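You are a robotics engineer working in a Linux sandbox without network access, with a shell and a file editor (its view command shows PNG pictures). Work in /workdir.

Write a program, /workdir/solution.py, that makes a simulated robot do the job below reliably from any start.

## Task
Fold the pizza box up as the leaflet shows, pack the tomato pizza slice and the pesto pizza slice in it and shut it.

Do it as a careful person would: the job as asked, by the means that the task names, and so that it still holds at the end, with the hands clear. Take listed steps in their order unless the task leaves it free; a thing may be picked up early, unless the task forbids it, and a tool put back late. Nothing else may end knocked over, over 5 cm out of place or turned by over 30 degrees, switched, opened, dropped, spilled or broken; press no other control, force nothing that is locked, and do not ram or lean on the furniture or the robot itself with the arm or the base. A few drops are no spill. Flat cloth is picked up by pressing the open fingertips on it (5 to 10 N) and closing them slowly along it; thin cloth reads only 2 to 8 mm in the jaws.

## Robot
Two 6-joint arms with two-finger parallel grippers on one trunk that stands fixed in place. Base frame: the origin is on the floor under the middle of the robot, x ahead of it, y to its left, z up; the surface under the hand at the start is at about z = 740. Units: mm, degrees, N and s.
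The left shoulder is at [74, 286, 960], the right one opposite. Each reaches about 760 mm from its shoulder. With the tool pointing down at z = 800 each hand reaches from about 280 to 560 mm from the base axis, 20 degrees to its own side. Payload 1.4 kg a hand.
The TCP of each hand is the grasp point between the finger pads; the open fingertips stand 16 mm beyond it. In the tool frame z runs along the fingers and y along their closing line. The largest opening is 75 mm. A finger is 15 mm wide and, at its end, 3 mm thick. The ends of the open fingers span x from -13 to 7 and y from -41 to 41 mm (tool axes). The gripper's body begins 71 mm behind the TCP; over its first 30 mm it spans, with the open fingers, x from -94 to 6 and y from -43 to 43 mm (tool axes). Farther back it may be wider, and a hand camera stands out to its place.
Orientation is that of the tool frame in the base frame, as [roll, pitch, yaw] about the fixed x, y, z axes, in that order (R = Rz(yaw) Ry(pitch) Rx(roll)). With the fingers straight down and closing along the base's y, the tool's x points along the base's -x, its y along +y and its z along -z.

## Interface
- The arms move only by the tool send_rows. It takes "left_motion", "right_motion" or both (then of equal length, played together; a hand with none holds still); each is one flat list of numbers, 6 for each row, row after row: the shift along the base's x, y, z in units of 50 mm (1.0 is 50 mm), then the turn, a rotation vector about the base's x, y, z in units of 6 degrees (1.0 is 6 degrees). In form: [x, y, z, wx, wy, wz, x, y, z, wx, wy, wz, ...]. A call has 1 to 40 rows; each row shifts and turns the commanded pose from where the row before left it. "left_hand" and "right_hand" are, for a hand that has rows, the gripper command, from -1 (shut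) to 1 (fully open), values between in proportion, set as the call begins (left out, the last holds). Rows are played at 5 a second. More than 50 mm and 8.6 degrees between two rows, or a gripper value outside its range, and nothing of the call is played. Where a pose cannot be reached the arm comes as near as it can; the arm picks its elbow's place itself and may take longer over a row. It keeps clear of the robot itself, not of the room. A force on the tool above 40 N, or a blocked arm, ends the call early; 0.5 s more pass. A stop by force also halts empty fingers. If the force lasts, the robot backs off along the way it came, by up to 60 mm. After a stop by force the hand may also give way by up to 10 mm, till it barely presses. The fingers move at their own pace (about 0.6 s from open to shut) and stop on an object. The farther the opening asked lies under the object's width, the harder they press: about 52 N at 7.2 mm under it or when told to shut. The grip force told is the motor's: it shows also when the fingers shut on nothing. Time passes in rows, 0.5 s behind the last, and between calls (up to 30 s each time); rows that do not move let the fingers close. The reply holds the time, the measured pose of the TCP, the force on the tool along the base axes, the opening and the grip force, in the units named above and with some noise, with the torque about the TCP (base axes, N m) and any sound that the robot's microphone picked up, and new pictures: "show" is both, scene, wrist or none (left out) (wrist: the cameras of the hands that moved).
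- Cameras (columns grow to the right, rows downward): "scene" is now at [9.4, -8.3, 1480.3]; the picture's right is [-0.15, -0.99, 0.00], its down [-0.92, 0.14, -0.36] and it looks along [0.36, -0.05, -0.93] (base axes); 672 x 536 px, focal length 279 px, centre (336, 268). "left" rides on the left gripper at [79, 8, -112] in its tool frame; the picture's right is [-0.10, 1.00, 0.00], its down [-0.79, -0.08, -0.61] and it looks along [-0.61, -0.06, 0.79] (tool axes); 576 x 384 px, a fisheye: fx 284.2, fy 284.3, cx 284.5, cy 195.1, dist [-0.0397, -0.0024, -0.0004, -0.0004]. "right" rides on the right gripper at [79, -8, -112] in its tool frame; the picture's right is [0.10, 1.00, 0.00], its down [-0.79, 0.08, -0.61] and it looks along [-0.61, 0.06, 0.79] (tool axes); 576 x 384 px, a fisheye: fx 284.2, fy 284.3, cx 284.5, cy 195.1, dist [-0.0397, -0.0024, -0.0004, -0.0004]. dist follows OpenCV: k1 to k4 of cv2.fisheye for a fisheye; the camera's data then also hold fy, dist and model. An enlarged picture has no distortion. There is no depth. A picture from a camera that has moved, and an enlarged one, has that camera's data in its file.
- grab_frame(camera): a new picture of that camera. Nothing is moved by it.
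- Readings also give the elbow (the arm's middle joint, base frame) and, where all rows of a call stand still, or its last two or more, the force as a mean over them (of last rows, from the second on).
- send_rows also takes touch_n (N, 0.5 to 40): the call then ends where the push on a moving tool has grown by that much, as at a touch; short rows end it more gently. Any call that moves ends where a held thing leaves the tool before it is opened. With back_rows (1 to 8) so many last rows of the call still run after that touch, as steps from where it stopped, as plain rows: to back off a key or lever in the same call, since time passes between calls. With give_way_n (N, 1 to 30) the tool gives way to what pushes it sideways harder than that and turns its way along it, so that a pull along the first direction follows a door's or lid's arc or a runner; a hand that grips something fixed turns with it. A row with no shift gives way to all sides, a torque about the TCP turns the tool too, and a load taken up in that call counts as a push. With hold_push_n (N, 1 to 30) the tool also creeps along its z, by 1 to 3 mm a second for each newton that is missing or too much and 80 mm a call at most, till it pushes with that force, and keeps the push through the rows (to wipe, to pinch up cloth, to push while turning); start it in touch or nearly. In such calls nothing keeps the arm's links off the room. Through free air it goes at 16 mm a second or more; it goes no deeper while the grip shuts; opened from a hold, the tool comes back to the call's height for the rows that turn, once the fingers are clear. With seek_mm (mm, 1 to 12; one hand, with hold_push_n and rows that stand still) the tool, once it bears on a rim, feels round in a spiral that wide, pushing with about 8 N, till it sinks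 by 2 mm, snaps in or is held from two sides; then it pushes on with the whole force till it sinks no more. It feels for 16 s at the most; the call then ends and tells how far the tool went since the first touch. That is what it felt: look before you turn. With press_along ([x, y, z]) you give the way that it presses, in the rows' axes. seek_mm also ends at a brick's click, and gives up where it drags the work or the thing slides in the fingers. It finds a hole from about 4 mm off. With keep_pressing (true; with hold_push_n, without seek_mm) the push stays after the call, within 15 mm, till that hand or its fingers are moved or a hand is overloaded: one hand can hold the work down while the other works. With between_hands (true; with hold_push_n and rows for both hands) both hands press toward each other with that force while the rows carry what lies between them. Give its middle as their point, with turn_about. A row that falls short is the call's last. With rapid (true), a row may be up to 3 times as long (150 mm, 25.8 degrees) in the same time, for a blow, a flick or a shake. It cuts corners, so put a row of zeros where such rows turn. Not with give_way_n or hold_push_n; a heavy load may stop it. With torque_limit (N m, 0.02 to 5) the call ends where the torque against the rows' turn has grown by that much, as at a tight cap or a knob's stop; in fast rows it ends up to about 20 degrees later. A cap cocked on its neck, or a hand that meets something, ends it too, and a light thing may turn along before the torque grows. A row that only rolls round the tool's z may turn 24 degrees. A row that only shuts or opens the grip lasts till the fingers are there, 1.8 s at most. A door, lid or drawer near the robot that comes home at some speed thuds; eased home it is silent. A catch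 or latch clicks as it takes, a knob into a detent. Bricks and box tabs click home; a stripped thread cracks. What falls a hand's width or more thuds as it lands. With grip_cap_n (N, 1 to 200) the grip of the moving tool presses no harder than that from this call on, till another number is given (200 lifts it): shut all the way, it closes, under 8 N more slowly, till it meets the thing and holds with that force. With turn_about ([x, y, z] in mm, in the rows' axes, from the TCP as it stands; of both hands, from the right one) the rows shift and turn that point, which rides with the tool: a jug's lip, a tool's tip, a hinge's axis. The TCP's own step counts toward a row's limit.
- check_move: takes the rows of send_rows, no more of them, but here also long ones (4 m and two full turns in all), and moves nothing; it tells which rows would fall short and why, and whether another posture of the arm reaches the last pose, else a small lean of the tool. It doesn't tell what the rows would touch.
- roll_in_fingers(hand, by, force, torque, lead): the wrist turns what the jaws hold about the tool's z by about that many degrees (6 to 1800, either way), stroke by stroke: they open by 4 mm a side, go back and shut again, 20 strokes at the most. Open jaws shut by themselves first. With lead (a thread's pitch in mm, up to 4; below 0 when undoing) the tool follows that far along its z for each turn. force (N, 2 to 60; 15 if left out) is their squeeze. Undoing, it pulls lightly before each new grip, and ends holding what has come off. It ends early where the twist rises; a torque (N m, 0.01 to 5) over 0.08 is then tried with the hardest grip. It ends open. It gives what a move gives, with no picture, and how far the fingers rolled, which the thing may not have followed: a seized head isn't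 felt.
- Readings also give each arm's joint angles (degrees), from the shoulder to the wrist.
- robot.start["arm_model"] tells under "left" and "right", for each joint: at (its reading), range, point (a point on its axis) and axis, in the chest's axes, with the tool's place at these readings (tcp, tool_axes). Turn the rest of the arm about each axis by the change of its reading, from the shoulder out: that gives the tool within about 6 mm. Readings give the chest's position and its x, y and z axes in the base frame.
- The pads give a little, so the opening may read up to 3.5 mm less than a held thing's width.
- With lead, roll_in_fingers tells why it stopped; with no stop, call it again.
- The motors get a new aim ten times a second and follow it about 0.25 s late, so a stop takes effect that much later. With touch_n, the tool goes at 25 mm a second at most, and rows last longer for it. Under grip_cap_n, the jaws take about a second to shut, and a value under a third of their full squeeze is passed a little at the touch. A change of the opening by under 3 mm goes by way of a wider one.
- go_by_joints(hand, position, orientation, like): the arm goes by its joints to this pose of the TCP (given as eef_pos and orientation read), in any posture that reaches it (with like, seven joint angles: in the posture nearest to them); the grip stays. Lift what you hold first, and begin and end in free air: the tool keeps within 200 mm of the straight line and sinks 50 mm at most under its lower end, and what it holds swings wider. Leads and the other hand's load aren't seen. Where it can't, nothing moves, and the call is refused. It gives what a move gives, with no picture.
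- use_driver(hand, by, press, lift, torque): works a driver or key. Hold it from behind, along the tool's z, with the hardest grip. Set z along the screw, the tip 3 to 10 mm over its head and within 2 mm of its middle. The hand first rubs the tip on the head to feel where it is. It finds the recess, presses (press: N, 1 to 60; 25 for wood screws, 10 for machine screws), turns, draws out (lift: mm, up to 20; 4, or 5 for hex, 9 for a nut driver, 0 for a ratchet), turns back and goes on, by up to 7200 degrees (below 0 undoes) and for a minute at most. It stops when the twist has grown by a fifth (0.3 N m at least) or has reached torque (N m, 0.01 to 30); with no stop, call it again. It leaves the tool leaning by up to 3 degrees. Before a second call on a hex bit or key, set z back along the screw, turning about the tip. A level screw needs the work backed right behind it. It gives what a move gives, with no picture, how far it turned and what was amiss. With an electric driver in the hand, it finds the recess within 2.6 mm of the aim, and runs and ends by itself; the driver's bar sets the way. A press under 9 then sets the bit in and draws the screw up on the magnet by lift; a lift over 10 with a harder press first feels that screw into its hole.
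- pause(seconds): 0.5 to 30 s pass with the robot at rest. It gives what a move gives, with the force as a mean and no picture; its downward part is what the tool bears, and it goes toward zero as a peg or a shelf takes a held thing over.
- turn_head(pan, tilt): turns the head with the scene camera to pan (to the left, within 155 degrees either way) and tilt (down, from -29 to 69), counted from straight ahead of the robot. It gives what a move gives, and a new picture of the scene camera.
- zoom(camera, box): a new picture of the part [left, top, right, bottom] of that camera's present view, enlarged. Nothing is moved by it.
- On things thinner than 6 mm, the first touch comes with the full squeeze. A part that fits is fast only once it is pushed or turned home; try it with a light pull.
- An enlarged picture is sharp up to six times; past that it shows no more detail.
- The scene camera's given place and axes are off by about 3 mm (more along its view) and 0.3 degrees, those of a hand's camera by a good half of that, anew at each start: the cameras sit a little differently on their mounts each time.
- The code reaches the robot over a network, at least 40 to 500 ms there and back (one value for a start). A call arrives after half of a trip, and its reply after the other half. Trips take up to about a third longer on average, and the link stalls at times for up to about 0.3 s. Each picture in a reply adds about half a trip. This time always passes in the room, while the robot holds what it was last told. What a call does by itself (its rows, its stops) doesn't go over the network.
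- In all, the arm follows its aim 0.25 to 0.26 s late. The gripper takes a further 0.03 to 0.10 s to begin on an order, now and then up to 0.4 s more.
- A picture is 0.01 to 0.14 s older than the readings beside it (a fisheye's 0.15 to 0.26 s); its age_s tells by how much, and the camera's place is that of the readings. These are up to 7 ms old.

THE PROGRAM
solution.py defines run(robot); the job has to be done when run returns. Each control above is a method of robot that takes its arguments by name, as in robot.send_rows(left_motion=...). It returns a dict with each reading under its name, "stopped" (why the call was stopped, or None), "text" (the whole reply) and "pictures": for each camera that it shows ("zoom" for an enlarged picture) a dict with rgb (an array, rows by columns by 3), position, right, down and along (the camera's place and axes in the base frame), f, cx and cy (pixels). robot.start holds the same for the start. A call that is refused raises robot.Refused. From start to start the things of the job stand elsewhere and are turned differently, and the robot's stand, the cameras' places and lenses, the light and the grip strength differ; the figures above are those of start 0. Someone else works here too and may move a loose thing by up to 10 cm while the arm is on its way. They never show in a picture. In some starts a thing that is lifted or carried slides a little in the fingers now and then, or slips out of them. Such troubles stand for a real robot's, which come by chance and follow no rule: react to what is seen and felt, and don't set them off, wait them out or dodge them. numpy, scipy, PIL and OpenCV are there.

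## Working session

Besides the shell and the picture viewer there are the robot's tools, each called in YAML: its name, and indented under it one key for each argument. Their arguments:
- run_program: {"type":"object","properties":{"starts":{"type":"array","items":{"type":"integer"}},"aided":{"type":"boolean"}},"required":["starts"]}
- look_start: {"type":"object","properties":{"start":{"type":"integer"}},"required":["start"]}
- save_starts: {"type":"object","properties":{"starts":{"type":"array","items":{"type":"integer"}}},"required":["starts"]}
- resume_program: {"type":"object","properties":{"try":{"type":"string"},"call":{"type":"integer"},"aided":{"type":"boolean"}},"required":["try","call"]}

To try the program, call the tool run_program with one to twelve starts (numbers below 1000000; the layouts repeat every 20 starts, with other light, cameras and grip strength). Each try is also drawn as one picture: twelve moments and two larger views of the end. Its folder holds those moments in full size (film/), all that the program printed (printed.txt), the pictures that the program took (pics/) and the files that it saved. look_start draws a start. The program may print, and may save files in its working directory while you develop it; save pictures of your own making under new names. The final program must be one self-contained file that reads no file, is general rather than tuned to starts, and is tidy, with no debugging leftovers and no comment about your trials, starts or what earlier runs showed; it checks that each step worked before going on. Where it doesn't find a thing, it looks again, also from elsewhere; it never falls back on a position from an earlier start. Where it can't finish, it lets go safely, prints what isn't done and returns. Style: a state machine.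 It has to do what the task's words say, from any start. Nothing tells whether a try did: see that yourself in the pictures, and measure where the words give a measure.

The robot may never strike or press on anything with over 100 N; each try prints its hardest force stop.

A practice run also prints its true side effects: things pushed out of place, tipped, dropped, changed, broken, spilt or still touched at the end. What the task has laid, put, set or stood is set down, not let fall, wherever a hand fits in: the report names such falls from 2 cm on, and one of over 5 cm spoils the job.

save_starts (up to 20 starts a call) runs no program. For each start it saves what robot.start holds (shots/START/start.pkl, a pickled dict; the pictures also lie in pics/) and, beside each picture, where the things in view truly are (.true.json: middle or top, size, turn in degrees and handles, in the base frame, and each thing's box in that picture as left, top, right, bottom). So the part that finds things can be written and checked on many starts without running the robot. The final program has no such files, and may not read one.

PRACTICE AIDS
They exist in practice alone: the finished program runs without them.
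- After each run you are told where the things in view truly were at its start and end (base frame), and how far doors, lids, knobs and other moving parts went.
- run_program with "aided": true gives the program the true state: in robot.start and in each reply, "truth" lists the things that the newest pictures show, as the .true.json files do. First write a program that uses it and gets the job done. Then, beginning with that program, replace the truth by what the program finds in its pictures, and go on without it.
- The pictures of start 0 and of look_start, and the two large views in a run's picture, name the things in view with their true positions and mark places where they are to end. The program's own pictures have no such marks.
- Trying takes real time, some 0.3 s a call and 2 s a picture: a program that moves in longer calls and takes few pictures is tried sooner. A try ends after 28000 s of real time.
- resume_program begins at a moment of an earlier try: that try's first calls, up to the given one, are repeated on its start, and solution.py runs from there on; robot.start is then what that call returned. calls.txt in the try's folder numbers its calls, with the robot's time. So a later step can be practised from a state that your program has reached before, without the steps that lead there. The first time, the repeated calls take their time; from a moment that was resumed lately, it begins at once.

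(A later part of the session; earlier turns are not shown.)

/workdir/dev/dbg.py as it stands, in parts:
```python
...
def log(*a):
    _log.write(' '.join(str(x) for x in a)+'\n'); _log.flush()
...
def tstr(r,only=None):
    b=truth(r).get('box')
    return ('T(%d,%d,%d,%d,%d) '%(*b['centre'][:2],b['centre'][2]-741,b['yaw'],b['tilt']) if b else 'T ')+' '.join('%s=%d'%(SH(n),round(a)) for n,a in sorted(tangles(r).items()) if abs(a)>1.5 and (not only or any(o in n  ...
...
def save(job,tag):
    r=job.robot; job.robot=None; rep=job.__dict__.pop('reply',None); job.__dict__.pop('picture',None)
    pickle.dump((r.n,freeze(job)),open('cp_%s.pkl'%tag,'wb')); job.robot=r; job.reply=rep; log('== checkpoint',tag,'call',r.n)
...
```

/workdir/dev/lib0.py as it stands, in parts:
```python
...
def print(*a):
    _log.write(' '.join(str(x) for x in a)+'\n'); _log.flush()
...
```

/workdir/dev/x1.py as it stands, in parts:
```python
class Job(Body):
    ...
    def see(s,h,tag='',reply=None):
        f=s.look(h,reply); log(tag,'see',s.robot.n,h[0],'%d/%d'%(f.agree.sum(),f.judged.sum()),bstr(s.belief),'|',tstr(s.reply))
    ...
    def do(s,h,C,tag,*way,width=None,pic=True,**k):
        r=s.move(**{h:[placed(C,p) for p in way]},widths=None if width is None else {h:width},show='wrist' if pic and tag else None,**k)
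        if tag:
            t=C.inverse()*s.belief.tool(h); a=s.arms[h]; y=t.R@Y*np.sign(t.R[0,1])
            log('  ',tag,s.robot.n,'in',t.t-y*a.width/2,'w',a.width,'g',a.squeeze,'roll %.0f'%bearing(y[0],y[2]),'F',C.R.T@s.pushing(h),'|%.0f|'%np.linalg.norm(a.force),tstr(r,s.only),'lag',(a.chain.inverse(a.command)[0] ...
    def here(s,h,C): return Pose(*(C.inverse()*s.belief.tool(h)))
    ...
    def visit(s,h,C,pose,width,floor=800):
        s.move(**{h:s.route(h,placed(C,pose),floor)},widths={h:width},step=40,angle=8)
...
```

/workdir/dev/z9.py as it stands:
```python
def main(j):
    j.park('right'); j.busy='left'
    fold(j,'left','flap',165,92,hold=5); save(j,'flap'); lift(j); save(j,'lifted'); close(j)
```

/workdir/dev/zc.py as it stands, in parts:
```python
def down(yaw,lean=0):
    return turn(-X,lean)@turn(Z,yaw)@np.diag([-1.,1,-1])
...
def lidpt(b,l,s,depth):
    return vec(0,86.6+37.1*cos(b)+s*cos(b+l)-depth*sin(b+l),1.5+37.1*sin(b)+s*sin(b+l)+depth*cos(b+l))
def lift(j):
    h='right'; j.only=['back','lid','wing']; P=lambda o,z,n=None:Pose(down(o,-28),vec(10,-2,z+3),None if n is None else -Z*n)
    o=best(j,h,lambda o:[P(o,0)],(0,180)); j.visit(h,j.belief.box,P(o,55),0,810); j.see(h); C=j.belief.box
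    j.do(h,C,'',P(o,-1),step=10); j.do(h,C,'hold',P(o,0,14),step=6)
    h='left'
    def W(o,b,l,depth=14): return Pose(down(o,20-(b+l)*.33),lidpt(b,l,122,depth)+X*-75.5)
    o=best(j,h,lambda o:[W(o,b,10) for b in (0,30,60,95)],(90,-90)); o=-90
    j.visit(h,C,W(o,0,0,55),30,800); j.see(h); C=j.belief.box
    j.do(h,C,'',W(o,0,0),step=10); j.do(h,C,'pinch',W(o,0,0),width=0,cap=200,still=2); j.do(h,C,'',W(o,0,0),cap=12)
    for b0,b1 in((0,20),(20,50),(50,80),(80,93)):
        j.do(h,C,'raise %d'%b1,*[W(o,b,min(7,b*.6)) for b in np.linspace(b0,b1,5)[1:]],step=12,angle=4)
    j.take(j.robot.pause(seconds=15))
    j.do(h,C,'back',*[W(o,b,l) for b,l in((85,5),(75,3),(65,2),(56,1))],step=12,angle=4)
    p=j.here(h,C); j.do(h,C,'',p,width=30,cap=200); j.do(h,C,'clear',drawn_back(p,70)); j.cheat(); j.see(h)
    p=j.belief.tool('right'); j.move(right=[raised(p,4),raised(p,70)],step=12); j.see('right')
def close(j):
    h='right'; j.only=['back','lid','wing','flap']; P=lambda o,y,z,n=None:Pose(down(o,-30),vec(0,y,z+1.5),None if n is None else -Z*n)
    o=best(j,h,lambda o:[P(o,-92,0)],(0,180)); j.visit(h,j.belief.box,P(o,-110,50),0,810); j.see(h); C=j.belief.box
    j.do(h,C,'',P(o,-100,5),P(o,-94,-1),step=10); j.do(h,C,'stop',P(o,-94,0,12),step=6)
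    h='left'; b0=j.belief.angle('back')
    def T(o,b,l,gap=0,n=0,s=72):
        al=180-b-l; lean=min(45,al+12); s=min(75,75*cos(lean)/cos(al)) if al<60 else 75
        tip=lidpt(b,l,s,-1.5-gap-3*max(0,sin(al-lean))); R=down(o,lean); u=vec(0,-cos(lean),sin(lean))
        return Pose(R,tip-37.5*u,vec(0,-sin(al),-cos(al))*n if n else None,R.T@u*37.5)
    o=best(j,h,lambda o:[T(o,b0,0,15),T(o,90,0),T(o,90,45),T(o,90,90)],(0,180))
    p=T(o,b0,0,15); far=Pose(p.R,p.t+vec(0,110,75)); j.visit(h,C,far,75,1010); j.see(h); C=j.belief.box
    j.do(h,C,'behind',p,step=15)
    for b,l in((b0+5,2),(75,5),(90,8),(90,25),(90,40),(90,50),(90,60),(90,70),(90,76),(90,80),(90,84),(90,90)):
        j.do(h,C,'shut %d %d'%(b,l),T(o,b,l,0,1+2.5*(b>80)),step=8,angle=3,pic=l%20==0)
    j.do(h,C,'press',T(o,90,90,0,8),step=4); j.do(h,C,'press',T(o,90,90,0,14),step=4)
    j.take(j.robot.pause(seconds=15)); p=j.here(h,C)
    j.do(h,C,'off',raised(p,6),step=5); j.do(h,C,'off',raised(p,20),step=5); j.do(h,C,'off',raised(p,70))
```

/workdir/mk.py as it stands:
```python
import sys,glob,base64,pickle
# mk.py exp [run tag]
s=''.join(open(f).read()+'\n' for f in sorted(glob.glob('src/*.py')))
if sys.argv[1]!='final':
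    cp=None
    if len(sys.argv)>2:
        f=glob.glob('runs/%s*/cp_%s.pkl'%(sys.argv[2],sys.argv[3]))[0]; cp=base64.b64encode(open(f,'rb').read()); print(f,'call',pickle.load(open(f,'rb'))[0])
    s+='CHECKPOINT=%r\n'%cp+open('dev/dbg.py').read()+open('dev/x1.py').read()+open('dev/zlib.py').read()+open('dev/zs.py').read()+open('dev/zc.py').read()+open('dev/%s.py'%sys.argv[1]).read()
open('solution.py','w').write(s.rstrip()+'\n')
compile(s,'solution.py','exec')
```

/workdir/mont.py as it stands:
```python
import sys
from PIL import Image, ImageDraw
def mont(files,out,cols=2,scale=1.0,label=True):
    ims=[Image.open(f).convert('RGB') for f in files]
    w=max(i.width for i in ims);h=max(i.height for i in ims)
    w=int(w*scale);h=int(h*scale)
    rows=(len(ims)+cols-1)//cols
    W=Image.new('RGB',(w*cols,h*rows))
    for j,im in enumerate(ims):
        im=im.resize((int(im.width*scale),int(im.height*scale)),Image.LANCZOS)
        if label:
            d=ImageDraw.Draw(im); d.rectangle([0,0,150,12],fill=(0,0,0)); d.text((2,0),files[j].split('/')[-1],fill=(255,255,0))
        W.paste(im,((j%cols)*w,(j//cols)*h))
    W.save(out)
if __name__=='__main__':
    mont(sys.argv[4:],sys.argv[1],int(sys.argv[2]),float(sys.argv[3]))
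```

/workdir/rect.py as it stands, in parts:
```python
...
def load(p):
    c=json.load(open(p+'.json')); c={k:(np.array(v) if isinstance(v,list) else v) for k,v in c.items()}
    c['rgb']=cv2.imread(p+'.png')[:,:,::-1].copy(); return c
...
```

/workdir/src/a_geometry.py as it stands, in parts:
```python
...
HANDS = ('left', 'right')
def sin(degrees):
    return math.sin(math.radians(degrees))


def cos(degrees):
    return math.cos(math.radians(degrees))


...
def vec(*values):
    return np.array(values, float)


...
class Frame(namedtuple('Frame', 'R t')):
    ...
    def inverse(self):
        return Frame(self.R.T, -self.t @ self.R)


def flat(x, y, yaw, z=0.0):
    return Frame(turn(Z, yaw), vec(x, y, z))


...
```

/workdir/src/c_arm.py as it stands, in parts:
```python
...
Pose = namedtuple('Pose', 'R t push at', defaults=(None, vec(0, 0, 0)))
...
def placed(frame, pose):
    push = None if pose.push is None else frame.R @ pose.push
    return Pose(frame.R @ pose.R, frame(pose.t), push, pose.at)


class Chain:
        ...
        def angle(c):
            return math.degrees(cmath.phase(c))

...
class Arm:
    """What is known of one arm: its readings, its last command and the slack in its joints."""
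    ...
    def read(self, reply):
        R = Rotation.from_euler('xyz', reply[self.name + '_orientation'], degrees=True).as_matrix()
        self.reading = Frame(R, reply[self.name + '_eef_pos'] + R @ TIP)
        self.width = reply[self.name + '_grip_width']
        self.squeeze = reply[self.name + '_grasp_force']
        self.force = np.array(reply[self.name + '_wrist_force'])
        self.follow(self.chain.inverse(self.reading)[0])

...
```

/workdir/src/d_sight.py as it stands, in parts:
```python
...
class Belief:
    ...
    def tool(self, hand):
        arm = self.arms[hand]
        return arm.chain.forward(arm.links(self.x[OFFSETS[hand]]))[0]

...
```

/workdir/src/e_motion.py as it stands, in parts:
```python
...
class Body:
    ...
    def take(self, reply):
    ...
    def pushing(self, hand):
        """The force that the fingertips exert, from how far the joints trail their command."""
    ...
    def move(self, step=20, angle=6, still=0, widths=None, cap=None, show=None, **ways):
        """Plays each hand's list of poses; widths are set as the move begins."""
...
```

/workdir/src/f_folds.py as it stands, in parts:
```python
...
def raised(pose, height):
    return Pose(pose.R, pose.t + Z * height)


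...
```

resume_program:
  try: "059_start6"
  call: 475
  aided: true

```text
start 6: the program ran to its end; ended at 1415 s after 31 calls; force stops 0; side effects: pizza is still touched; pizza left dust is still touched; picture: runs/060_start6/film.png
truly, at the start (base frame, mm): pizza box middle [356.0, 120.0, 741.0], turned 1.0 degrees; tomato pizza slice middle [458.0, -245.0, 763.0], turned -113.0 degrees; pizza box inside top [356.0, 122.0, 743.0], turned 1.0 degrees; pesto pizza slice middle [547.0, -290.0, 763.0], turned -120.0 degrees; pizza box lid flap middle [352.0, 421.0, 741.0], turned to 0.0 degrees (shut 90.0, open 0.0); pizza box lid middle [353.0, 326.0, 741.0], turned to 0.0 degrees (shut 90.0, open 0.0); pizza box right lid wing middle [444.0, 330.0, 741.0], turned to 0.0 degrees (shut 90.0, open 0.0); pizza box left lid wing middle [262.0, 327.0, 741.0], turned to 0.0 degrees (shut 90.0, open 0.0); slim beaker middle [400.0, -790.0, 796.0], turned -90.0 degrees; pizza box back wall middle [354.0, 226.0, 741.0], turned to -0.0 degrees (shut 90.0, open 0.0); pizza box right back ear middle [454.0, 226.0, 741.0], turned to 0.0 degrees (shut 90.0, open 0.0); beaker ring middle [256.0, -839.0, 748.0], turned -82.0 degrees; pizza box left back ear middle [255.0, 223.0, 741.0], turned to 0.0 degrees (shut 90.0, open 0.0); spacer tube middle [430.0, -900.0, 790.0], turned -90.0 degrees; leaflet middle [656.0, 231.0, 873.0], turned -80.0 degrees; serving board middle [502.0, -267.0, 746.0], turned -116.0 degrees
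truly, at the end (base frame, mm): pizza box middle [348.0, 90.0, 741.0], turned 0.0 degrees; tomato pizza slice middle [458.0, -245.0, 763.0], turned -113.0 degrees; pizza box inside top [348.0, 92.0, 743.0], turned 0.0 degrees; pesto pizza slice middle [547.0, -290.0, 763.0], turned -120.0 degrees; pizza box left lid wing middle [271.0, 164.0, 863.0], turned to 90.5 degrees (shut 90.0, open 0.0); pizza box inner wall middle [348.0, 11.0, 760.0], turned to 89.5 degrees (shut 90.0, open 0.0); pizza box right side middle [430.0, 91.0, 760.0], turned to 89.1 degrees (shut 90.0, open 0.0); pizza box wall top middle [348.0, 7.0, 779.0], turned to 89.4 degrees (shut 90.0, open 0.0); pizza box front wall middle [348.0, 3.0, 760.0], turned to 89.2 degrees (shut 90.0, open 0.0); pizza box lid flap middle [348.0, 164.0, 939.0], turned to 98.5 degrees (shut 90.0, open 0.0); pizza box left side middle [266.0, 90.0, 760.0], turned to 88.8 degrees (shut 90.0, open 0.0); pizza box lid middle [347.0, 178.0, 860.0], turned to 1.6 degrees (shut 90.0, open 0.0); pizza box back wall middle [347.0, 177.0, 760.0], turned to 88.4 degrees (shut 90.0, open 0.0); pizza box left front ear middle [289.0, 7.0, 760.0], turned to 89.4 degrees (shut 90.0, open 0.0); pizza box right back ear middle [408.0, 174.0, 760.0], turned to 89.3 degrees (shut 90.0, open 0.0); pizza box left back ear middle [287.0, 174.0, 760.0], turned to 89.3 degrees (shut 90.0, open 0.0)
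truly, parts that move: pizza box lid flap turns from 90 (shut) to 0 (open) degrees: 0 at the start, 0 to 165.6 on the way, 98.5 at the end; pizza box lid turns from 90 (shut) to 0 (open) degrees: 0 at the start, -0.1 to 5.1 on the way, 1.6 at the end; pizza box right lid wing turns from 90 (shut) to 0 (open) degrees: 0 at the start, 0 to 98.5 on the way, 98.5 at the end; pizza box left lid wing turns from 90 (shut) to 0 (open) degrees: 0 at the start, 0 to 95.2 on the way, 90.5 at the end; pizza box back wall turns from 90 (shut) to 0 (open) degrees: -0 at the start, -0.2 to 88.4 on the way, 88.4 at the end; pizza box right back ear turns from 90 (shut) to 0 (open) degrees: 0 at the start, 0 to 89.3 on the way, 89.3 at the end; pizza box left back ear turns from 90 (shut) to 0 (open) degrees: 0 at the start, 0 to 89.3 on the way, 89.3 at the end; pizza box right side turns from 90 (shut) to 0 (open) degrees: 88.9 at the start, 88.9 to 89.7 on the way, 89.1 at the end
```

```bash
cd /workdir; sh S 1 230 | tail -32
```

```text
=== runs/060_start6
   soft 482 in [-47.4   0.7  -0.7] w 57.6 g 0.9 roll 0 F [  1.8   0.2 -17.8] |12| T(348,104,1,0,0) flap=74 lag [ 0  3  2 -5  1  1] 24mm
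   squeeze 484 in [-54.8  -0.8  -1. ] w 49.7 g 11.4 roll -1 F [ -3.8   0.2 -21.8] |19| T(348,104,0,0,0) flap=92 lag [ 2  4  3 -4 -4  2] 42mm
   roll 14 485 in [-62.5  -0.6  -1. ] w 38.6 g 1.8 roll 9 F [ -2.   -0.  -20.3] |19| T(348,91,1,0,0) flap=147 lag [ 1  4  2 -5 -5  3] 40mm
   roll 24 486 in [-64.1  -1.3  -1.6] w 29.3 g 0.0 roll 18 F [ -3.1  -0.6 -19.4] |21| T(348,91,0,0,0) flap=153 lag [ 2  4  2 -6 -9  4] 50mm
   more 29 487 in [-67.9  -1.6  -1.7] w 29.2 g 0.1 roll 18 F [ -4.3  -0.9 -19.9] |22| T(348,91,0,0,0) flap=153 lag [  2   4   2  -7 -10   4] 56mm
   flat 11 488 in [-66.1  -1.4  -0.7] w 29.4 g 0.0 roll 8 F [ -1.9   0.1 -18.8] |16| T(348,91,1,0,0) flap=166 lag [ 1  3  2 -4 -5  1] 32mm
REST see 493 l 154/176 B(350,91,-0.7) flap=98 front=91 inner=90 top=78 wing+=99 wing-=95 | T(348,91,1,0,0) flap=98 inner=90 wing+=98 wing-=95
RES flap N22 S15.0 th0 59 [147, 153, 153, 166] rest 98 shift 14 g11 w50
== checkpoint flap call 493
  options [(40, 0), (-8, 180)]
   hold 497 in [ 5.4 -7.7 -3.9] w 0.0 g 40.3 roll 90 F [  0.1  -0.5 -12.4] |14| T(348,91,0,0,0) wing+=98 lag [ 0  5  2  4  6 -2] 73mm
  options [(-11, 90), (15, -90)]
   pinch 501 in [-76.5 245.9  18.4] w 1.9 g 55.1 roll -1 F [  1.1  -1.  -11. ] |2| T(348,91,0,0,0) wing-=91 lag [ 0  0  2 -2  0  1] 7mm
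   raise 20 503 in [-77.8 222.   83.5] w 2.7 g 14.3 roll -1 F [ 0.9  1.  -2.6] |5| T(348,91,0,0,0) back=21 lid=5 wing-=91 lag [ 0 -2  1 -2  1  1] 4mm
   raise 50 504 in [-77.3 164.2 137.1] w 2.7 g 14.0 roll -2 F [0.6 0.6 0.9] |7| T(349,92,1,-1,0) back=50 lid=4 wing-=91 lag [ 1 -1  1 -1  1  1] 3mm
   raise 80 505 in [-78.4  90.7 157. ] w 2.7 g 14.0 roll -2 F [ 0.7 -1.7  3.1] |7| T(348,91,1,0,0) back=78 lid=3 wing-=91 lag [ 1 -1  0 -1  1  1] 7mm
  NOTE 506 left hand out of reach, approached as far as the arm can: row 4 (row 4: the arm would meet the other arm; short by 5.0 mm and 1.0 degrees)
TROUBLE the arm fell short of a pose 506
== checkpoint fail call 506
```

```bash
cd /workdir && ls runs/060_start6/film runs/060_start6 && python3 mont.py m.png 2 0.8 $(ls runs/060_start6/film/* | tail -2); tail -5 runs/060_start6/calls.txt | cut -c1-600
```

```text
runs/060_start6:
calls.txt
calltimes.txt
cp_fail.pkl
cp_flap.pkl
failpic.pkl
film
film.png
log.txt
pics
printed.txt
solution.py

runs/060_start6/film:
00_1290s.png
01_1290s.png
02_1290s.png
03_1360s.png
04_1360s.png
05_1360s.png
06_1360s.png
07_1360s.png
08_1360s.png
09_1415s.png
10_1415s.png
11_1415s.png
502 1405.3 s send_rows
503 1407.8 s send_rows
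504 1410.3 s send_rows
505 1412.8 s send_rows
506 1414.5 s send_rows
```

View /workdir/m.png

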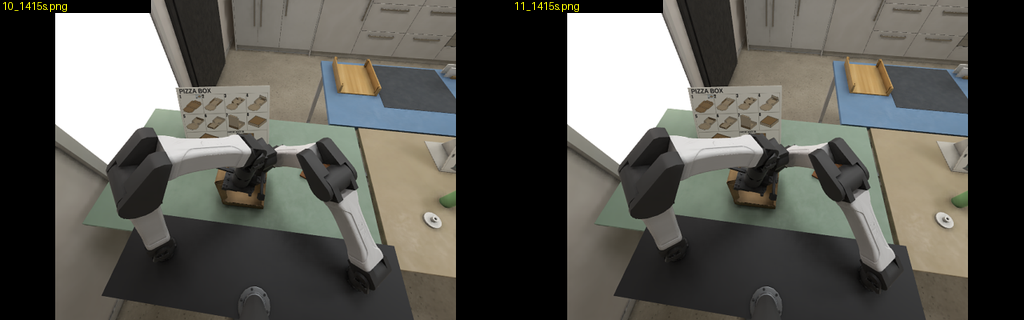

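```bash
cd /workdir && python3 - <<'EOF'
s=open('dev/zc.py').read()
s=s.replace("Pose(down(o,-28),vec(10,-2,z+3)","Pose(down(o,-30),vec(35,-6,z+3)").replace("20-(b+l)*.33","20-(b+l)*.24").replace("(80,93)","(80,88)").replace("min(7,b*.6)","min(5,b*.6)").replace("((85,5),(75,3),(65,2),(56,1))","((80,4),(70,3),(60,2),(53,1))")
open('dev/zc.py','w').write(s)
open('dev/z9.py','w').write('''def main(j):
    lift(j); save(j,'lifted'); close(j)
''')
EOF
python3 mk.py z9 060 flap
```

```text
runs/060_start6/cp_flap.pkl call 493
```

resume_program:
  try: "060_start6"
  call: 493
  aided: true

```text
start 6: the program ran to its end; ended at 1503 s after 45 calls; force stops 0; side effects: pizza front is still touched; pizza lid is still touched; picture: runs/061_start6/film.png
truly, at the start (base frame, mm): pizza box middle [356.0, 120.0, 741.0], turned 1.0 degrees; tomato pizza slice middle [458.0, -245.0, 763.0], turned -113.0 degrees; pizza box inside top [356.0, 122.0, 743.0], turned 1.0 degrees; pesto pizza slice middle [547.0, -290.0, 763.0], turned -120.0 degrees; pizza box lid flap middle [352.0, 421.0, 741.0], turned to 0.0 degrees (shut 90.0, open 0.0); pizza box lid middle [353.0, 326.0, 741.0], turned to 0.0 degrees (shut 90.0, open 0.0); pizza box right lid wing middle [444.0, 330.0, 741.0], turned to 0.0 degrees (shut 90.0, open 0.0); pizza box left lid wing middle [262.0, 327.0, 741.0], turned to 0.0 degrees (shut 90.0, open 0.0); slim beaker middle [400.0, -790.0, 796.0], turned -90.0 degrees; pizza box back wall middle [354.0, 226.0, 741.0], turned to -0.0 degrees (shut 90.0, open 0.0); pizza box right back ear middle [454.0, 226.0, 741.0], turned to 0.0 degrees (shut 90.0, open 0.0); beaker ring middle [256.0, -839.0, 748.0], turned -82.0 degrees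; pizza box left back ear middle [255.0, 223.0, 741.0], turned to 0.0 degrees (shut 90.0, open 0.0); spacer tube middle [430.0, -900.0, 790.0], turned -90.0 degrees; leaflet middle [656.0, 231.0, 873.0], turned -80.0 degrees; serving board middle [502.0, -267.0, 746.0], turned -116.0 degrees
truly, at the end (base frame, mm): pizza box middle [351.0, 83.0, 741.0], turned 0.0 degrees; tomato pizza slice middle [458.0, -245.0, 763.0], turned -113.0 degrees; pizza box inside top [351.0, 85.0, 743.0], turned 0.0 degrees; pesto pizza slice middle [547.0, -290.0, 763.0], turned -120.0 degrees; pizza box front wall middle [351.0, -4.0, 760.0], turned to 89.2 degrees (shut 90.0, open 0.0); pizza box inner wall middle [351.0, 4.0, 760.0], turned to 89.6 degrees (shut 90.0, open 0.0); pizza box wall top middle [351.0, 0.0, 779.0], turned to 89.3 degrees (shut 90.0, open 0.0); pizza box lid middle [351.0, 125.0, 835.0], turned to 63.9 degrees (shut 90.0, open 0.0); pizza box right lid wing middle [426.0, 113.0, 827.0], turned to 98.4 degrees (shut 90.0, open 0.0); pizza box left lid wing middle [274.0, 113.0, 827.0], turned to 88.9 degrees (shut 90.0, open 0.0); pizza box lid flap middle [351.0, 59.0, 881.0], turned to 98.2 degrees (shut 90.0, open 0.0); pizza box back wall middle [351.0, 176.0, 759.0], turned to 70.6 degrees (shut 90.0, open 0.0); pizza box right back ear middle [412.0, 167.0, 760.0], turned to 87.8 degrees (shut 90.0, open 0.0); pizza box left back ear middle [291.0, 167.0, 760.0], turned to 88.3 degrees (shut 90.0, open 0.0); pizza box left side middle [269.0, 83.0, 760.0], turned to 89.2 degrees (shut 90.0, open 0.0); pizza box right side middle [433.0, 83.0, 760.0], turned to 89.2 degrees (shut 90.0, open 0.0)
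truly, parts that move: pizza box lid flap turns from 90 (shut) to 0 (open) degrees: 0 at the start, 0 to 165.6 on the way, 98.2 at the end; pizza box lid turns from 90 (shut) to 0 (open) degrees: 0 at the start, -0.4 to 91.8 on the way, 63.9 at the end; pizza box right lid wing turns from 90 (shut) to 0 (open) degrees: 0 at the start, 0 to 98.5 on the way, 98.4 at the end; pizza box left lid wing turns from 90 (shut) to 0 (open) degrees: 0 at the start, 0 to 95.2 on the way, 88.9 at the end; pizza box back wall turns from 90 (shut) to 0 (open) degrees: -0 at the start, -0.1 to 90.7 on the way, 70.6 at the end; pizza box right back ear turns from 90 (shut) to 0 (open) degrees: 0 at the start, 0 to 90.1 on the way, 87.8 at the end; pizza box left back ear turns from 90 (shut) to 0 (open) degrees: 0 at the start, 0 to 90.1 on the way, 88.3 at the end; pizza box wall top turns from 90 (shut) to 0 (open) degrees: 89.4 at the start, 89.3 to 89.4 on the way, 89.3 at the end
```

```bash
cd /workdir; sh S 1 230 | tail -42
```

```text
=== runs/061_start6
  options [(36, 0), (-11, 180)]
   hold 497 in [ 35.3 -11.4  -3.7] w 0.3 g 39.5 roll -88 F [ -0.2  -0.4 -11.4] |16| T(349,91,1,0,0) wing+=98 wing-=95 lag [ 0  5  3  4  6 -1] 78mm
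  options [(-5, 90), (14, -90)]
   pinch 501 in [-77.4 244.4  17.4] w 2.2 g 55.1 roll -1 F [ 0.9 -0.9 -9.4] |0| T(350,91,1,0,0) wing+=98 wing-=91 lag [ 0  0  2 -2  0  1] 5mm
   raise 20 503 in [-75.3 224.2  80. ] w 3.0 g 14.5 roll -1 F [ 0.7  0.8 -3.2] |6| T(350,92,2,0,1) back=20 lid=5 wing+=98 wing-=90 lag [ 0 -2  1 -1  1  1] 3mm
   raise 50 504 in [-74.9 167.  136.2] w 3.0 g 14.5 roll -1 F [0.3 0.8 1.2] |6| T(350,92,2,0,1) back=49 lid=4 wing+=98 wing-=90 lag [ 0 -2  1  0  1  2] 5mm
   raise 80 505 in [-80.   96.9 156.6] w 2.5 g 14.1 roll -2 F [ 0.5 -1.6  2.7] |5| T(347,88,3,2,2) back=74 lid=3 wing+=98 wing-=89 lag [ 1 -1  0 -1  0  1] 9mm
   raise 88 506 in [-81.5  79.  157.3] w 2.5 g 13.5 roll -3 F [ 0.9 -2.3  2.4] |5| T(346,87,3,3,2) back=80 lid=2 wing+=98 wing-=88 lag [ 1 -1  0 -2  0  1] 12mm
   back 508 in [-76.7 156.6 141. ] w 2.6 g 15.2 roll -1 F [ 1.3  2.8 -5.1] |2| T(350,90,3,1,1) back=51 lid=4 wing+=98 wing-=89 lag [-1 -1  1 -1  3  0] 12mm
   clear 510 in [-87.  168.  214.8] w 29.5 g 0.1 roll -1 F [ 0.7  0.2 -3.9] |1| T(350,90,2,1,1) back=36 wing+=98 wing-=89 lag [ 0 -1  1 -1  0  1] 2mm
== checkpoint lifted call 513
  options [(62, 0), (-17, 180)]
   stop 517 in [ -2.  -98.6  -4.7] w 0.3 g 39.9 roll -90 F [ -0.4   0.4 -11.3] |12| T(350,90,0,1,0) back=36 flap=98 wing+=98 wing-=89 lag [ 0  3  2  2  5 -2] 48mm
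  options [(37, 0), (-56, 180)]
   behind 520 in [  4.1 189.9  56.5] w 74.9 g 0.0 roll -89 F [ 0.  -1.6 -2.7] |2| T(350,83,1,1,0) back=41 flap=98 wing+=98 wing-=89 lag [ 0  0  1 -1  0  0] 5mm
   shut 40 2 521 in [  1.  225.8  22.1] w 74.9 g 0.2 roll 90 F [ 0.4 -1.4 -1.8] |1| T(350,83,3,1,2) back=46 flap=98 wing+=98 wing-=89 lag [ 0 -1  1 -1  0  1] 4mm
   shut 75 5 522 in [  1.9 116.2 113.8] w 74.9 g 0.1 roll -90 F [ 0.4 -3.2 -3.4] |3| T(349,83,5,1,3) back=69 flap=98 lid=4 wing+=98 wing-=89 lag [ 0  0  1 -1  0  1] 5mm
   shut 90 8 523 in [  1.5 129.1  64.5] w 74.9 g 0.0 roll 90 F [ 0.4 -3.2 -3.2] |2| T(350,83,11,1,7) back=84 flap=98 lid=6 wing+=98 wing-=89 lag [ 0  0  1 -1  0  1] 6mm
   shut 90 25 524 in [  2.5  57.7 113. ] w 74.9 g 0.1 roll -90 F [ 0.4 -4.3 -4.7] |3| T(350,83,10,0,6) back=91 flap=98 lid=15 wing+=98 wing-=89 lag [ 1  0  2 -2  1  1] 9mm
   shut 90 40 525 in [  3.3  42.1 101.2] w 74.8 g 0.1 roll -89 F [ 0.5 -4.3 -4.7] |4| T(351,83,8,0,5) back=91 flap=98 lid=33 wing+=98 wing-=89 lag [ 1  0  1 -2  1  1] 9mm
   shut 90 50 526 in [ 2.5 37.6 84.9] w 74.8 g 0.0 roll -89 F [ 0.3 -4.3 -4.7] |3| T(350,83,2,0,1) back=91 flap=98 lid=44 wing+=98 wing-=89 lag [ 1  0  1 -2  1  1] 9mm
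   shut 90 60 527 in [ 2.8 34.2 74.7] w 74.9 g 0.0 roll -89 F [ 0.2 -3.4 -5.8] |3| T(350,83,0,1,0) back=91 flap=98 lid=53 wing+=98 wing-=89 lag [ 1  1  1 -2  2  0] 11mm
   shut 90 70 528 in [ 2.5 27.  62.8] w 74.9 g 0.1 roll -89 F [-0.1 -2.6 -6.2] |2| T(350,83,0,1,0) back=91 flap=98 lid=66 wing+=98 wing-=89 lag [ 1  0  1 -1  2  1] 9mm
   shut 90 76 529 in [ 2.5 24.5 56.4] w 74.9 g 0.1 roll -89 F [-0.3 -2.3 -6.9] |2| T(350,83,0,1,0) back=91 flap=98 lid=73 wing+=98 wing-=89 lag [ 1  1  1 -1  2  1] 9mm
   shut 90 80 530 in [ 2.  23.  50.5] w 74.9 g 0.0 roll -89 F [-0.4 -1.5 -5.7] |1| T(350,83,0,1,0) back=91 flap=98 lid=78 wing+=98 wing-=89 lag [ 1  1  1 -1  1  0] 8mm
   shut 90 84 531 in [ 2.2 22.2 47.7] w 74.9 g 0.0 roll -88 F [-0.3 -2.  -7.7] |2| T(350,83,0,1,0) back=91 flap=98 lid=81 wing+=98 wing-=89 lag [ 1  1  1 -1  1  1] 10mm
   shut 90 90 532 in [ 1.7 21.6 40.4] w 74.9 g 0.1 roll -87 F [-0.4 -1.3 -7.1] |2| T(350,83,0,1,0) back=91 flap=98 lid=88 wing+=98 wing-=89 lag [ 1  1  1 -1  1  1] 10mm
   press 533 in [ 1.4 21.4 35.6] w 74.9 g 0.1 roll -88 F [-0.4 -0.5 -9.8] |3| T(350,83,0,1,0) back=91 flap=98 lid=91 wing+=98 wing-=89 lag [ 0  1  1 -1  2  1] 18mm
   press 534 in [ 1.2 22.  34.4] w 74.9 g 0.0 roll -88 F [ -0.4   0.7 -15.9] |10| T(350,83,0,1,0) back=91 flap=98 lid=92 wing+=98 wing-=89 lag [ 0  3  2 -1  5  0] 32mm
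   off 536 in [ 2.8 22.5 46.1] w 74.9 g 0.0 roll -88 F [ 0.6 -0.4 -3.9] |1| T(351,83,0,0,0) back=87 flap=98 lid=86 wing+=98 wing-=89 lag [ 0  0  1 -2  1  0] 4mm
   off 537 in [ 3.4 22.6 60.2] w 74.9 g 0.1 roll -86 F [ 0.5 -0.5 -4. ] |2| T(351,83,0,0,0) back=83 flap=98 lid=78 wing+=98 wing-=89 lag [ 0  0  1 -2  1  0] 4mm
   off 538 in [  5.4  23.9 109.9] w 74.9 g 0.1 roll -87 F [ 0.2 -0.8 -4.3] |1| T(351,83,0,0,0) back=71 flap=98 lid=64 wing+=98 wing-=89 lag [ 0  0  1 -1  1  1] 3mm
== checkpoint end call 538
```

```bash
cd /workdir && python3 - <<'EOF'
s=open('dev/zc.py').read()
s=s.replace("vec(35,-6,z+3)","vec(25,4,z+3)").replace("P(o,0,14),step=6)","P(o,0,17),step=6)")
s=s[:s.index("def close(j):")]+'''
def T(o,b,l,gap=0,n=0,fwd=0,extra=8):
    al=180-b-l; lean=min(45,al+extra); s=min(75,75*cos(lean)/cos(al)) if al<60 else 75
    tip=lidpt(b,l,s,-1.5-gap-3*max(0,sin(al-lean))); R=down(o,lean); u=vec(0,-cos(lean),sin(lean))
    return Pose(R,tip-37.5*u,vec(0,-sin(al),-cos(al))*n-Y*fwd if n else None,R.T@u*37.5*(n-fwd)/(n+fwd+1e-9))
def both(j,C,tag,left,right,**k):
    r=j.move(left=[placed(C,p) for p in left],right=[placed(C,p) for p in right],**k); I=C.inverse()
    log('  ',tag,j.robot.n,'L',(I*j.belief.tool('left')).t,C.R.T@j.pushing('left'),'R',(I*j.belief.tool('right')).t,C.R.T@j.pushing('right'),tstr(r,j.only))
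def lower(j):
    h='right'; j.only=['back','lid','wing','flap']; P=lambda o,y,z,n=None:Pose(down(o,-30),vec(0,y,z+1.5),None if n is None else -Z*n)
    o=0; j.visit(h,j.belief.box,P(o,-110,50),0,810); j.see(h); C=j.belief.box
    j.do(h,C,'',P(o,-100,5),P(o,-91,-1),step=10); j.do(h,C,'stop',P(o,-91,0,12),step=6)
    h='left'; b0=j.belief.angle('back')
    p=T(o,b0,0,15); far=Pose(p.R,p.t+vec(0,120,65)); j.visit(h,C,far,75,1010); j.see(h); C=j.belief.box
    j.do(h,C,'behind',p,step=15)
    for way in(((b0+5,2),(60,3),(75,5)),((90,8),(90,25)),((90,40),(90,50)),((90,60),(90,70),(90,76))):
        j.do(h,C,'shut %d %d'%way[-1],*[T(o,b,l,0,1+3*(b>80)) for b,l in way],step=8,angle=3)
def tuck(j):
    C=j.belief.box; j.only=['back','lid','flap']; P=lambda y,z,f=None:Pose(down(0,-20),vec(0,y,z),None if f is None else Y*f)
    j.do('right',C,'',P(-100,6),P(-108,30),P(-106,52),step=8); j.do('right',C,'ready',P(-98,52),step=8)
    for y,z,f in((-92,49,3),(-85,46,6),(-80,45,8.5),(-77,44,10.5)): both(j,C,'push',[T(0,90,76,0,4,f)],[P(y,z,f)],step=5)
    for l,n in((79,6),(82,8),(85,10)): both(j,C,'lower',[T(0,90,l,0,n,10)],[P(-77,43,10.5)],step=4)
    both(j,C,'relax',[T(0,90,85,0,10,2)],[P(-90,46,0)],step=6)
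    both(j,C,'home',[T(0,90,90,0,14,1)],[P(-110,70)],step=6)
    j.take(j.robot.pause(seconds=15)); h='left'; p=j.here(h,C)
    j.do(h,C,'off',raised(p,6),step=5); j.do(h,C,'off',raised(p,20),step=5); j.do(h,C,'off',raised(p,110)); j.take(j.robot.pause(seconds=30)); j.do(h,C,'later',raised(p,110))
'''
open('dev/zc.py','w').write(s)
open('dev/z9.py','w').write('''def main(j):
    lift(j); save(j,'lifted'); lower(j); save(j,'low'); tuck(j)
''')
EOF
python3 mk.py z9 059 home
```

```text
runs/059_start6/cp_home.pkl call 475
```

resume_program:
  try: "059_start6"
  call: 475
  aided: true

```text
start 6: the program ran to its end; ended at 1416 s after 24 calls; force stops 0; side effects: none; picture: runs/062_start6/film.png
truly, at the start (base frame, mm): pizza box middle [356.0, 120.0, 741.0], turned 1.0 degrees; tomato pizza slice middle [458.0, -245.0, 763.0], turned -113.0 degrees; pizza box inside top [356.0, 122.0, 743.0], turned 1.0 degrees; pesto pizza slice middle [547.0, -290.0, 763.0], turned -120.0 degrees; pizza box lid flap middle [352.0, 421.0, 741.0], turned to 0.0 degrees (shut 90.0, open 0.0); pizza box lid middle [353.0, 326.0, 741.0], turned to 0.0 degrees (shut 90.0, open 0.0); pizza box right lid wing middle [444.0, 330.0, 741.0], turned to 0.0 degrees (shut 90.0, open 0.0); pizza box left lid wing middle [262.0, 327.0, 741.0], turned to 0.0 degrees (shut 90.0, open 0.0); slim beaker middle [400.0, -790.0, 796.0], turned -90.0 degrees; pizza box back wall middle [354.0, 226.0, 741.0], turned to -0.0 degrees (shut 90.0, open 0.0); pizza box right back ear middle [454.0, 226.0, 741.0], turned to 0.0 degrees (shut 90.0, open 0.0); beaker ring middle [256.0, -839.0, 748.0], turned -82.0 degrees; pizza box left back ear middle [255.0, 223.0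, 741.0], turned to 0.0 degrees (shut 90.0, open 0.0); spacer tube middle [430.0, -900.0, 790.0], turned -90.0 degrees; leaflet middle [656.0, 231.0, 873.0], turned -80.0 degrees; serving board middle [502.0, -267.0, 746.0], turned -116.0 degrees
truly, at the end (base frame, mm): pizza box middle [349.0, 103.0, 741.0], turned -1.0 degrees; tomato pizza slice middle [458.0, -245.0, 763.0], turned -113.0 degrees; pizza box inside top [349.0, 104.0, 743.0], turned -1.0 degrees; pesto pizza slice middle [547.0, -290.0, 763.0], turned -120.0 degrees; pizza box front wall middle [347.0, 16.0, 760.0], turned to 89.2 degrees (shut 90.0, open 0.0); pizza box inner wall middle [347.0, 23.0, 760.0], turned to 89.5 degrees (shut 90.0, open 0.0); pizza box wall top middle [347.0, 19.0, 779.0], turned to 89.4 degrees (shut 90.0, open 0.0); pizza box right side middle [431.0, 101.0, 760.0], turned to 89.0 degrees (shut 90.0, open 0.0); pizza box left side middle [267.0, 105.0, 760.0], turned to 88.8 degrees (shut 90.0, open 0.0); pizza box lid flap middle [355.0, 348.0, 876.0], turned to 57.1 degrees (shut 90.0, open 0.0); pizza box left lid wing middle [277.0, 280.0, 826.0], turned to 90.6 degrees (shut 90.0, open 0.0); pizza box lid middle [354.0, 284.0, 813.0], turned to -0.4 degrees (shut 90.0, open 0.0); pizza box right back ear middle [412.0, 185.0, 760.0], turned to 88.8 degrees (shut 90.0, open 0.0); pizza box left back ear middle [291.0, 188.0, 760.0], turned to 88.7 degrees (shut 90.0, open 0.0); pizza box back wall middle [352.0, 204.0, 753.0], turned to 37.4 degrees (shut 90.0, open 0.0); pizza box right lid wing middle [428.0, 276.0, 826.0], turned to 98.5 degrees (shut 90.0, open 0.0)
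truly, parts that move: pizza box lid flap turns from 90 (shut) to 0 (open) degrees: 0 at the start, 0 to 57.8 on the way, 57.1 at the end; pizza box lid turns from 90 (shut) to 0 (open) degrees: 0 at the start, -0.6 to 4.9 on the way, -0.4 at the end; pizza box right lid wing turns from 90 (shut) to 0 (open) degrees: 0 at the start, 0 to 98.5 on the way, 98.5 at the end; pizza box left lid wing turns from 90 (shut) to 0 (open) degrees: 0 at the start, 0 to 95.2 on the way, 90.6 at the end; pizza box back wall turns from 90 (shut) to 0 (open) degrees: -0 at the start, -0.1 to 82.5 on the way, 37.4 at the end; pizza box right back ear turns from 90 (shut) to 0 (open) degrees: 0 at the start, 0 to 88.8 on the way, 88.8 at the end; pizza box left back ear turns from 90 (shut) to 0 (open) degrees: 0 at the start, 0 to 88.7 on the way, 88.7 at the end; pizza box wall top turns from 90 (shut) to 0 (open) degrees: 89.4 at the start, 89.4 to 89.4 on the way, 89.4 at the end
```

```bash
cd /workdir; sh S 1 200 | tail -42 | sed 's/ lag .*//'
```

```text
=== runs/062_start6
  options [(33, 0), (-8, 180)]
   hold 479 in [23.2 -4.3 -5.3] w 0.0 g 39.5 roll 90 F [ -0.1   0.5 -16.4] |15| T(348,103,0,0,0) wing+=98 wing-=95
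  options [(-2, 90), (11, -90)]
   pinch 483 in [-76.6 244.8  17.9] w 2.2 g 55.0 roll -1 F [ 1.1 -0.8 -7.9] |2| T(348,103,0,0,0) wing+=98 wing-=92
   raise 20 485 in [-78.  223.1  79.2] w 2.8 g 14.2 roll -1 F [ 0.7  1.  -2. ] |5| T(348,103,0,-1,0) back=20 lid=5 wing+=98 wing-=92
   raise 50 486 in [-76.3 166.4 135.6] w 2.8 g 14.3 roll -1 F [0.2 0.6 2.5] |7| T(349,104,1,-1,0) back=49 lid=4 wing+=98 wing-=90
   raise 80 487 in [-76.5  95.8 156.8] w 2.2 g 14.2 roll -2 F [ 0.2 -1.5  2.3] |8| T(349,104,1,-1,0) back=76 lid=3 wing+=98 wing-=91
   raise 88 488 in [-77.8  76.8 156.2] w 2.2 g 14.0 roll -2 F [ 0.2 -2.2  2.9] |6| T(348,103,1,0,0) back=82 lid=3 wing+=98 wing-=90
   back 490 in [-76.  158.2 139.9] w 2.7 g 15.0 roll -1 F [ 1.   2.7 -5. ] |3| T(350,104,0,-1,0) back=52 lid=4 wing+=98 wing-=91
   clear 492 in [-86.7 170.  213.5] w 29.7 g 0.0 roll -1 F [ 0.7  0.3 -3.7] |1| T(350,104,0,-1,0) back=38 wing+=98 wing-=91
== checkpoint lifted call 495
   stop 499 in [ -0.6 -94.9  -6. ] w 0.0 g 39.6 roll -89 F [ -0.4  -0.2 -10.7] |12| T(349,103,0,-1,0) back=37 flap=57 wing+=98 wing-=91
TROUBLE a pose of the left hand is out of reach 499
== checkpoint fail call 499
```

```bash
cd /workdir && cat dev/off.py; cat > dev/r1.py <<'EOF'
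import pickle,glob,sys
import numpy as np
src=''.join(open(f).read()+'\n' for f in sorted(glob.glob('/workdir/src/*.py'))); exec(src)
np.set_printoptions(precision=1,suppress=True,linewidth=200)
st=pickle.load(open('/workdir/shots/6/start.pkl','rb')); arms={h:Arm(h,st) for h in HANDS}
zc=open('/workdir/dev/zc.py').read(); exec(zc)
EOF
python3 - <<'EOF'
exec(open('/workdir/dev/r1.py').read())
def T2(b,l,s,lean,gap=0):
    tip=lidpt(b,l,s,-1.5-gap); R=down(0,lean); u=vec(0,-cos(lean),sin(lean)); return Pose(R,tip-37.5*u)
for bx,by,yaw in((345,103,0),(345,230,0),(400,230,0),(345,230,-15),(320,160,0)):
    C=flat(bx,by,yaw,740); p=T2(37,0,135,50,12)
    ps=[Pose(p.R,p.t+vec(0,55,90)),Pose(p.R,p.t+vec(0,55,0)),p,T2(60,0,120,45),T2(90,0,90,45),T2(90,45,75,45),T2(90,90,75,8)]
    print(bx,by,yaw,[round(arms['left'].chain.inverse(placed(C,q))[1]) for q in ps], arms['left'].chain.inverse(placed(C,ps[0]))[0])
p=T(0,37,0,15); print(arms['left'].chain.inverse(placed(flat(349,103,0,740),Pose(p.R,p.t+vec(0,120,65)))))
print(arms['left'].chain.inverse(placed(flat(349,103,0,740),Pose(p.R,vec(0,p.t[1]+120,270)))))
EOF
```

```text
import glob,os,json,sys,time
CHECKPOINT=None
exec(''.join(open(f).read()+'\n' for f in sorted(glob.glob('/workdir/src/*.py'))))
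os.chdir('/tmp'); exec(open('/workdir/dev/dbg.py').read()); os.chdir('/workdir')
from PIL import Image
def loadpic(f):
    d=json.load(open(f[:-4]+'.json')); d['rgb']=np.array(Image.open(f).convert('RGB')); return d
345 103 0 [-9, 5, 16, 24, 41, 43, 54] [-37.7  47.8  70.9  97.4  52.7 -50.2]
345 230 0 [-42, -32, -12, 2, 17, 33, 53] [-49.2  78.6  13.7 129.7  60.  -61. ]
400 230 0 [-39, -30, -28, -6, 12, 28, 46] [-44.8  79.1  13.7 127.1  57.1 -57.1]
345 230 -15 [-50, -45, -32, -17, 3, 19, 49] [-38.6  80.   13.7 130.1  62.9 -64.6]
320 160 0 [-18, -4, 7, 16, 31, 44, 51] [-45.7  54.4  59.6 106.4  57.6 -57.9]
(array([-38.7,  53.3,  72.4,  86.3,  56.5, -48.5]), np.float64(1.7473483767841458))
(array([-38.7,  50.8,  35.7, 125.5,  56.5, -48.5]), np.float64(-37.460122983852784))
```

```bash
cd /workdir && python3 - <<'EOF'
s=open('dev/zc.py').read()
a=s.index("def T(o,b,l"); b=s.index("def both(")
s=s[:a]+'''def T(b,l,s=64,n=0,fwd=0,lean=22,edge=None):
    al=180-b-l; R=down(0,lean); u=vec(0,-cos(lean),sin(lean))
    tip=lidpt(b,l,s,-1.5-3*max(0,sin(al-lean))) if edge is None else lidpt(b,l,163,-1.5)+R@Z*25-u*(7+edge)
    return Pose(R,tip-37.5*u,vec(0,-sin(al),-cos(al))*n-Y*fwd if n else None,R.T@u*37.5*(n-fwd)/(n+fwd+1e-9))
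'''+s[b:]
a=s.index("    p=T(o,b0,0,15)"); b=s.index("def tuck(")
s=s[:a]+'''    p=T(b0,0,edge=22,lean=12); j.visit(h,C,raised(p,75),75,930); j.see(h); C=j.belief.box
    j.do(h,C,'behind',p,step=15)
    j.do(h,C,'up',*[T(b,0,edge=0,lean=12) for b in np.linspace(b0,75,5)],step=12,angle=3)
    for way in(((90,2,130),(90,10,90),(90,20,64)),((90,30),(90,40)),((90,50),(90,60)),((90,70),(90,76))):
        j.do(h,C,'shut %d %d'%way[-1][:2],*[T(*w,n=2) for w in way],step=10,angle=3)
'''+s[b:]
a=s.index("    for y,z,f in((-92"); b=s.index("    j.take(j.robot.pause(seconds=15)); h='left'")
s=s[:a]+'''    for y,z,f in((-92,49,1),(-85,46,3),(-80,45,4.5),(-77,44,6)): both(j,C,'push',[T(90,76,71,2,f)],[P(y,z,f)],step=5)
    for l,n in((79,3),(82,5),(85,7)): both(j,C,'lower',[T(90,l,70,n,6)],[P(-77,43,6)],step=4)
    both(j,C,'relax',[T(90,85,69,7,1)],[P(-90,46,0)],step=6)
    both(j,C,'home',[T(90,90,68,12,1)],[P(-110,70)],step=6)
'''+s[b:]
open('dev/zc.py','w').write(s)
open('dev/z9.py','w').write('''def main(j):
    lower(j); save(j,'low'); tuck(j)
''')
EOF
python3 mk.py z9 062 lifted
```

```text
runs/062_start6/cp_lifted.pkl call 495
```

resume_program:
  try: "062_start6"
  call: 495
  aided: true

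```text
start 6: the program ran to its end; ended at 1508 s after 29 calls; force stops 0; side effects: pizza lid is still touched; picture: runs/063_start6/film.png
truly, at the start (base frame, mm): pizza box middle [356.0, 120.0, 741.0], turned 1.0 degrees; tomato pizza slice middle [458.0, -245.0, 763.0], turned -113.0 degrees; pizza box inside top [356.0, 122.0, 743.0], turned 1.0 degrees; pesto pizza slice middle [547.0, -290.0, 763.0], turned -120.0 degrees; pizza box lid flap middle [352.0, 421.0, 741.0], turned to 0.0 degrees (shut 90.0, open 0.0); pizza box lid middle [353.0, 326.0, 741.0], turned to 0.0 degrees (shut 90.0, open 0.0); pizza box right lid wing middle [444.0, 330.0, 741.0], turned to 0.0 degrees (shut 90.0, open 0.0); pizza box left lid wing middle [262.0, 327.0, 741.0], turned to 0.0 degrees (shut 90.0, open 0.0); slim beaker middle [400.0, -790.0, 796.0], turned -90.0 degrees; pizza box back wall middle [354.0, 226.0, 741.0], turned to -0.0 degrees (shut 90.0, open 0.0); pizza box right back ear middle [454.0, 226.0, 741.0], turned to 0.0 degrees (shut 90.0, open 0.0); beaker ring middle [256.0, -839.0, 748.0], turned -82.0 degrees; pizza box left back ear middle [255.0, 223.0, 741.0], turned to 0.0 degrees (shut 90.0, open 0.0); spacer tube middle [430.0, -900.0, 790.0], turned -90.0 degrees; leaflet middle [656.0, 231.0, 873.0], turned -80.0 degrees; serving board middle [502.0, -267.0, 746.0], turned -116.0 degrees
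truly, at the end (base frame, mm): pizza box middle [348.0, 63.0, 741.0], turned -3.0 degrees; tomato pizza slice middle [458.0, -245.0, 763.0], turned -113.0 degrees; pizza box inside top [348.0, 64.0, 743.0], turned -3.0 degrees; pesto pizza slice middle [547.0, -290.0, 763.0], turned -120.0 degrees; pizza box wall top middle [344.0, -21.0, 779.0], turned to 89.3 degrees (shut 90.0, open 0.0); pizza box lid middle [351.0, 135.0, 846.0], turned to 58.6 degrees (shut 90.0, open 0.0); pizza box inner wall middle [344.0, -17.0, 760.0], turned to 89.6 degrees (shut 90.0, open 0.0); pizza box front wall middle [344.0, -24.0, 760.0], turned to 89.2 degrees (shut 90.0, open 0.0); pizza box lid flap middle [349.0, 86.0, 923.0], turned to 50.5 degrees (shut 90.0, open 0.0); pizza box left front ear middle [285.0, -18.0, 760.0], turned to 89.4 degrees (shut 90.0, open 0.0); pizza box right lid wing middle [426.0, 118.0, 843.0], turned to 97.9 degrees (shut 90.0, open 0.0); pizza box left lid wing middle [274.0, 125.0, 843.0], turned to 90.6 degrees (shut 90.0, open 0.0); pizza box right side middle [430.0, 59.0, 760.0], turned to 89.0 degrees (shut 90.0, open 0.0); pizza box left side middle [266.0, 67.0, 760.0], turned to 88.7 degrees (shut 90.0, open 0.0); pizza box back wall middle [352.0, 159.0, 757.0], turned to 56.7 degrees (shut 90.0, open 0.0); pizza box right back ear middle [412.0, 144.0, 760.0], turned to 87.7 degrees (shut 90.0, open 0.0)
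truly, parts that move: pizza box lid flap turns from 90 (shut) to 0 (open) degrees: 0 at the start, 0 to 113.8 on the way, 50.5 at the end; pizza box lid turns from 90 (shut) to 0 (open) degrees: 0 at the start, -0.6 to 90.9 on the way, 58.6 at the end; pizza box right lid wing turns from 90 (shut) to 0 (open) degrees: 0 at the start, 0 to 98.5 on the way, 97.9 at the end; pizza box left lid wing turns from 90 (shut) to 0 (open) degrees: 0 at the start, 0 to 95.2 on the way, 90.6 at the end; pizza box back wall turns from 90 (shut) to 0 (open) degrees: -0 at the start, -0.1 to 90.7 on the way, 56.7 at the end; pizza box right back ear turns from 90 (shut) to 0 (open) degrees: 0 at the start, 0 to 90.1 on the way, 87.7 at the end; pizza box left back ear turns from 90 (shut) to 0 (open) degrees: 0 at the start, 0 to 90.1 on the way, 87.9 at the end; pizza box wall top turns from 90 (shut) to 0 (open) degrees: 89.4 at the start, 89.3 to 89.4 on the way, 89.3 at the end
```

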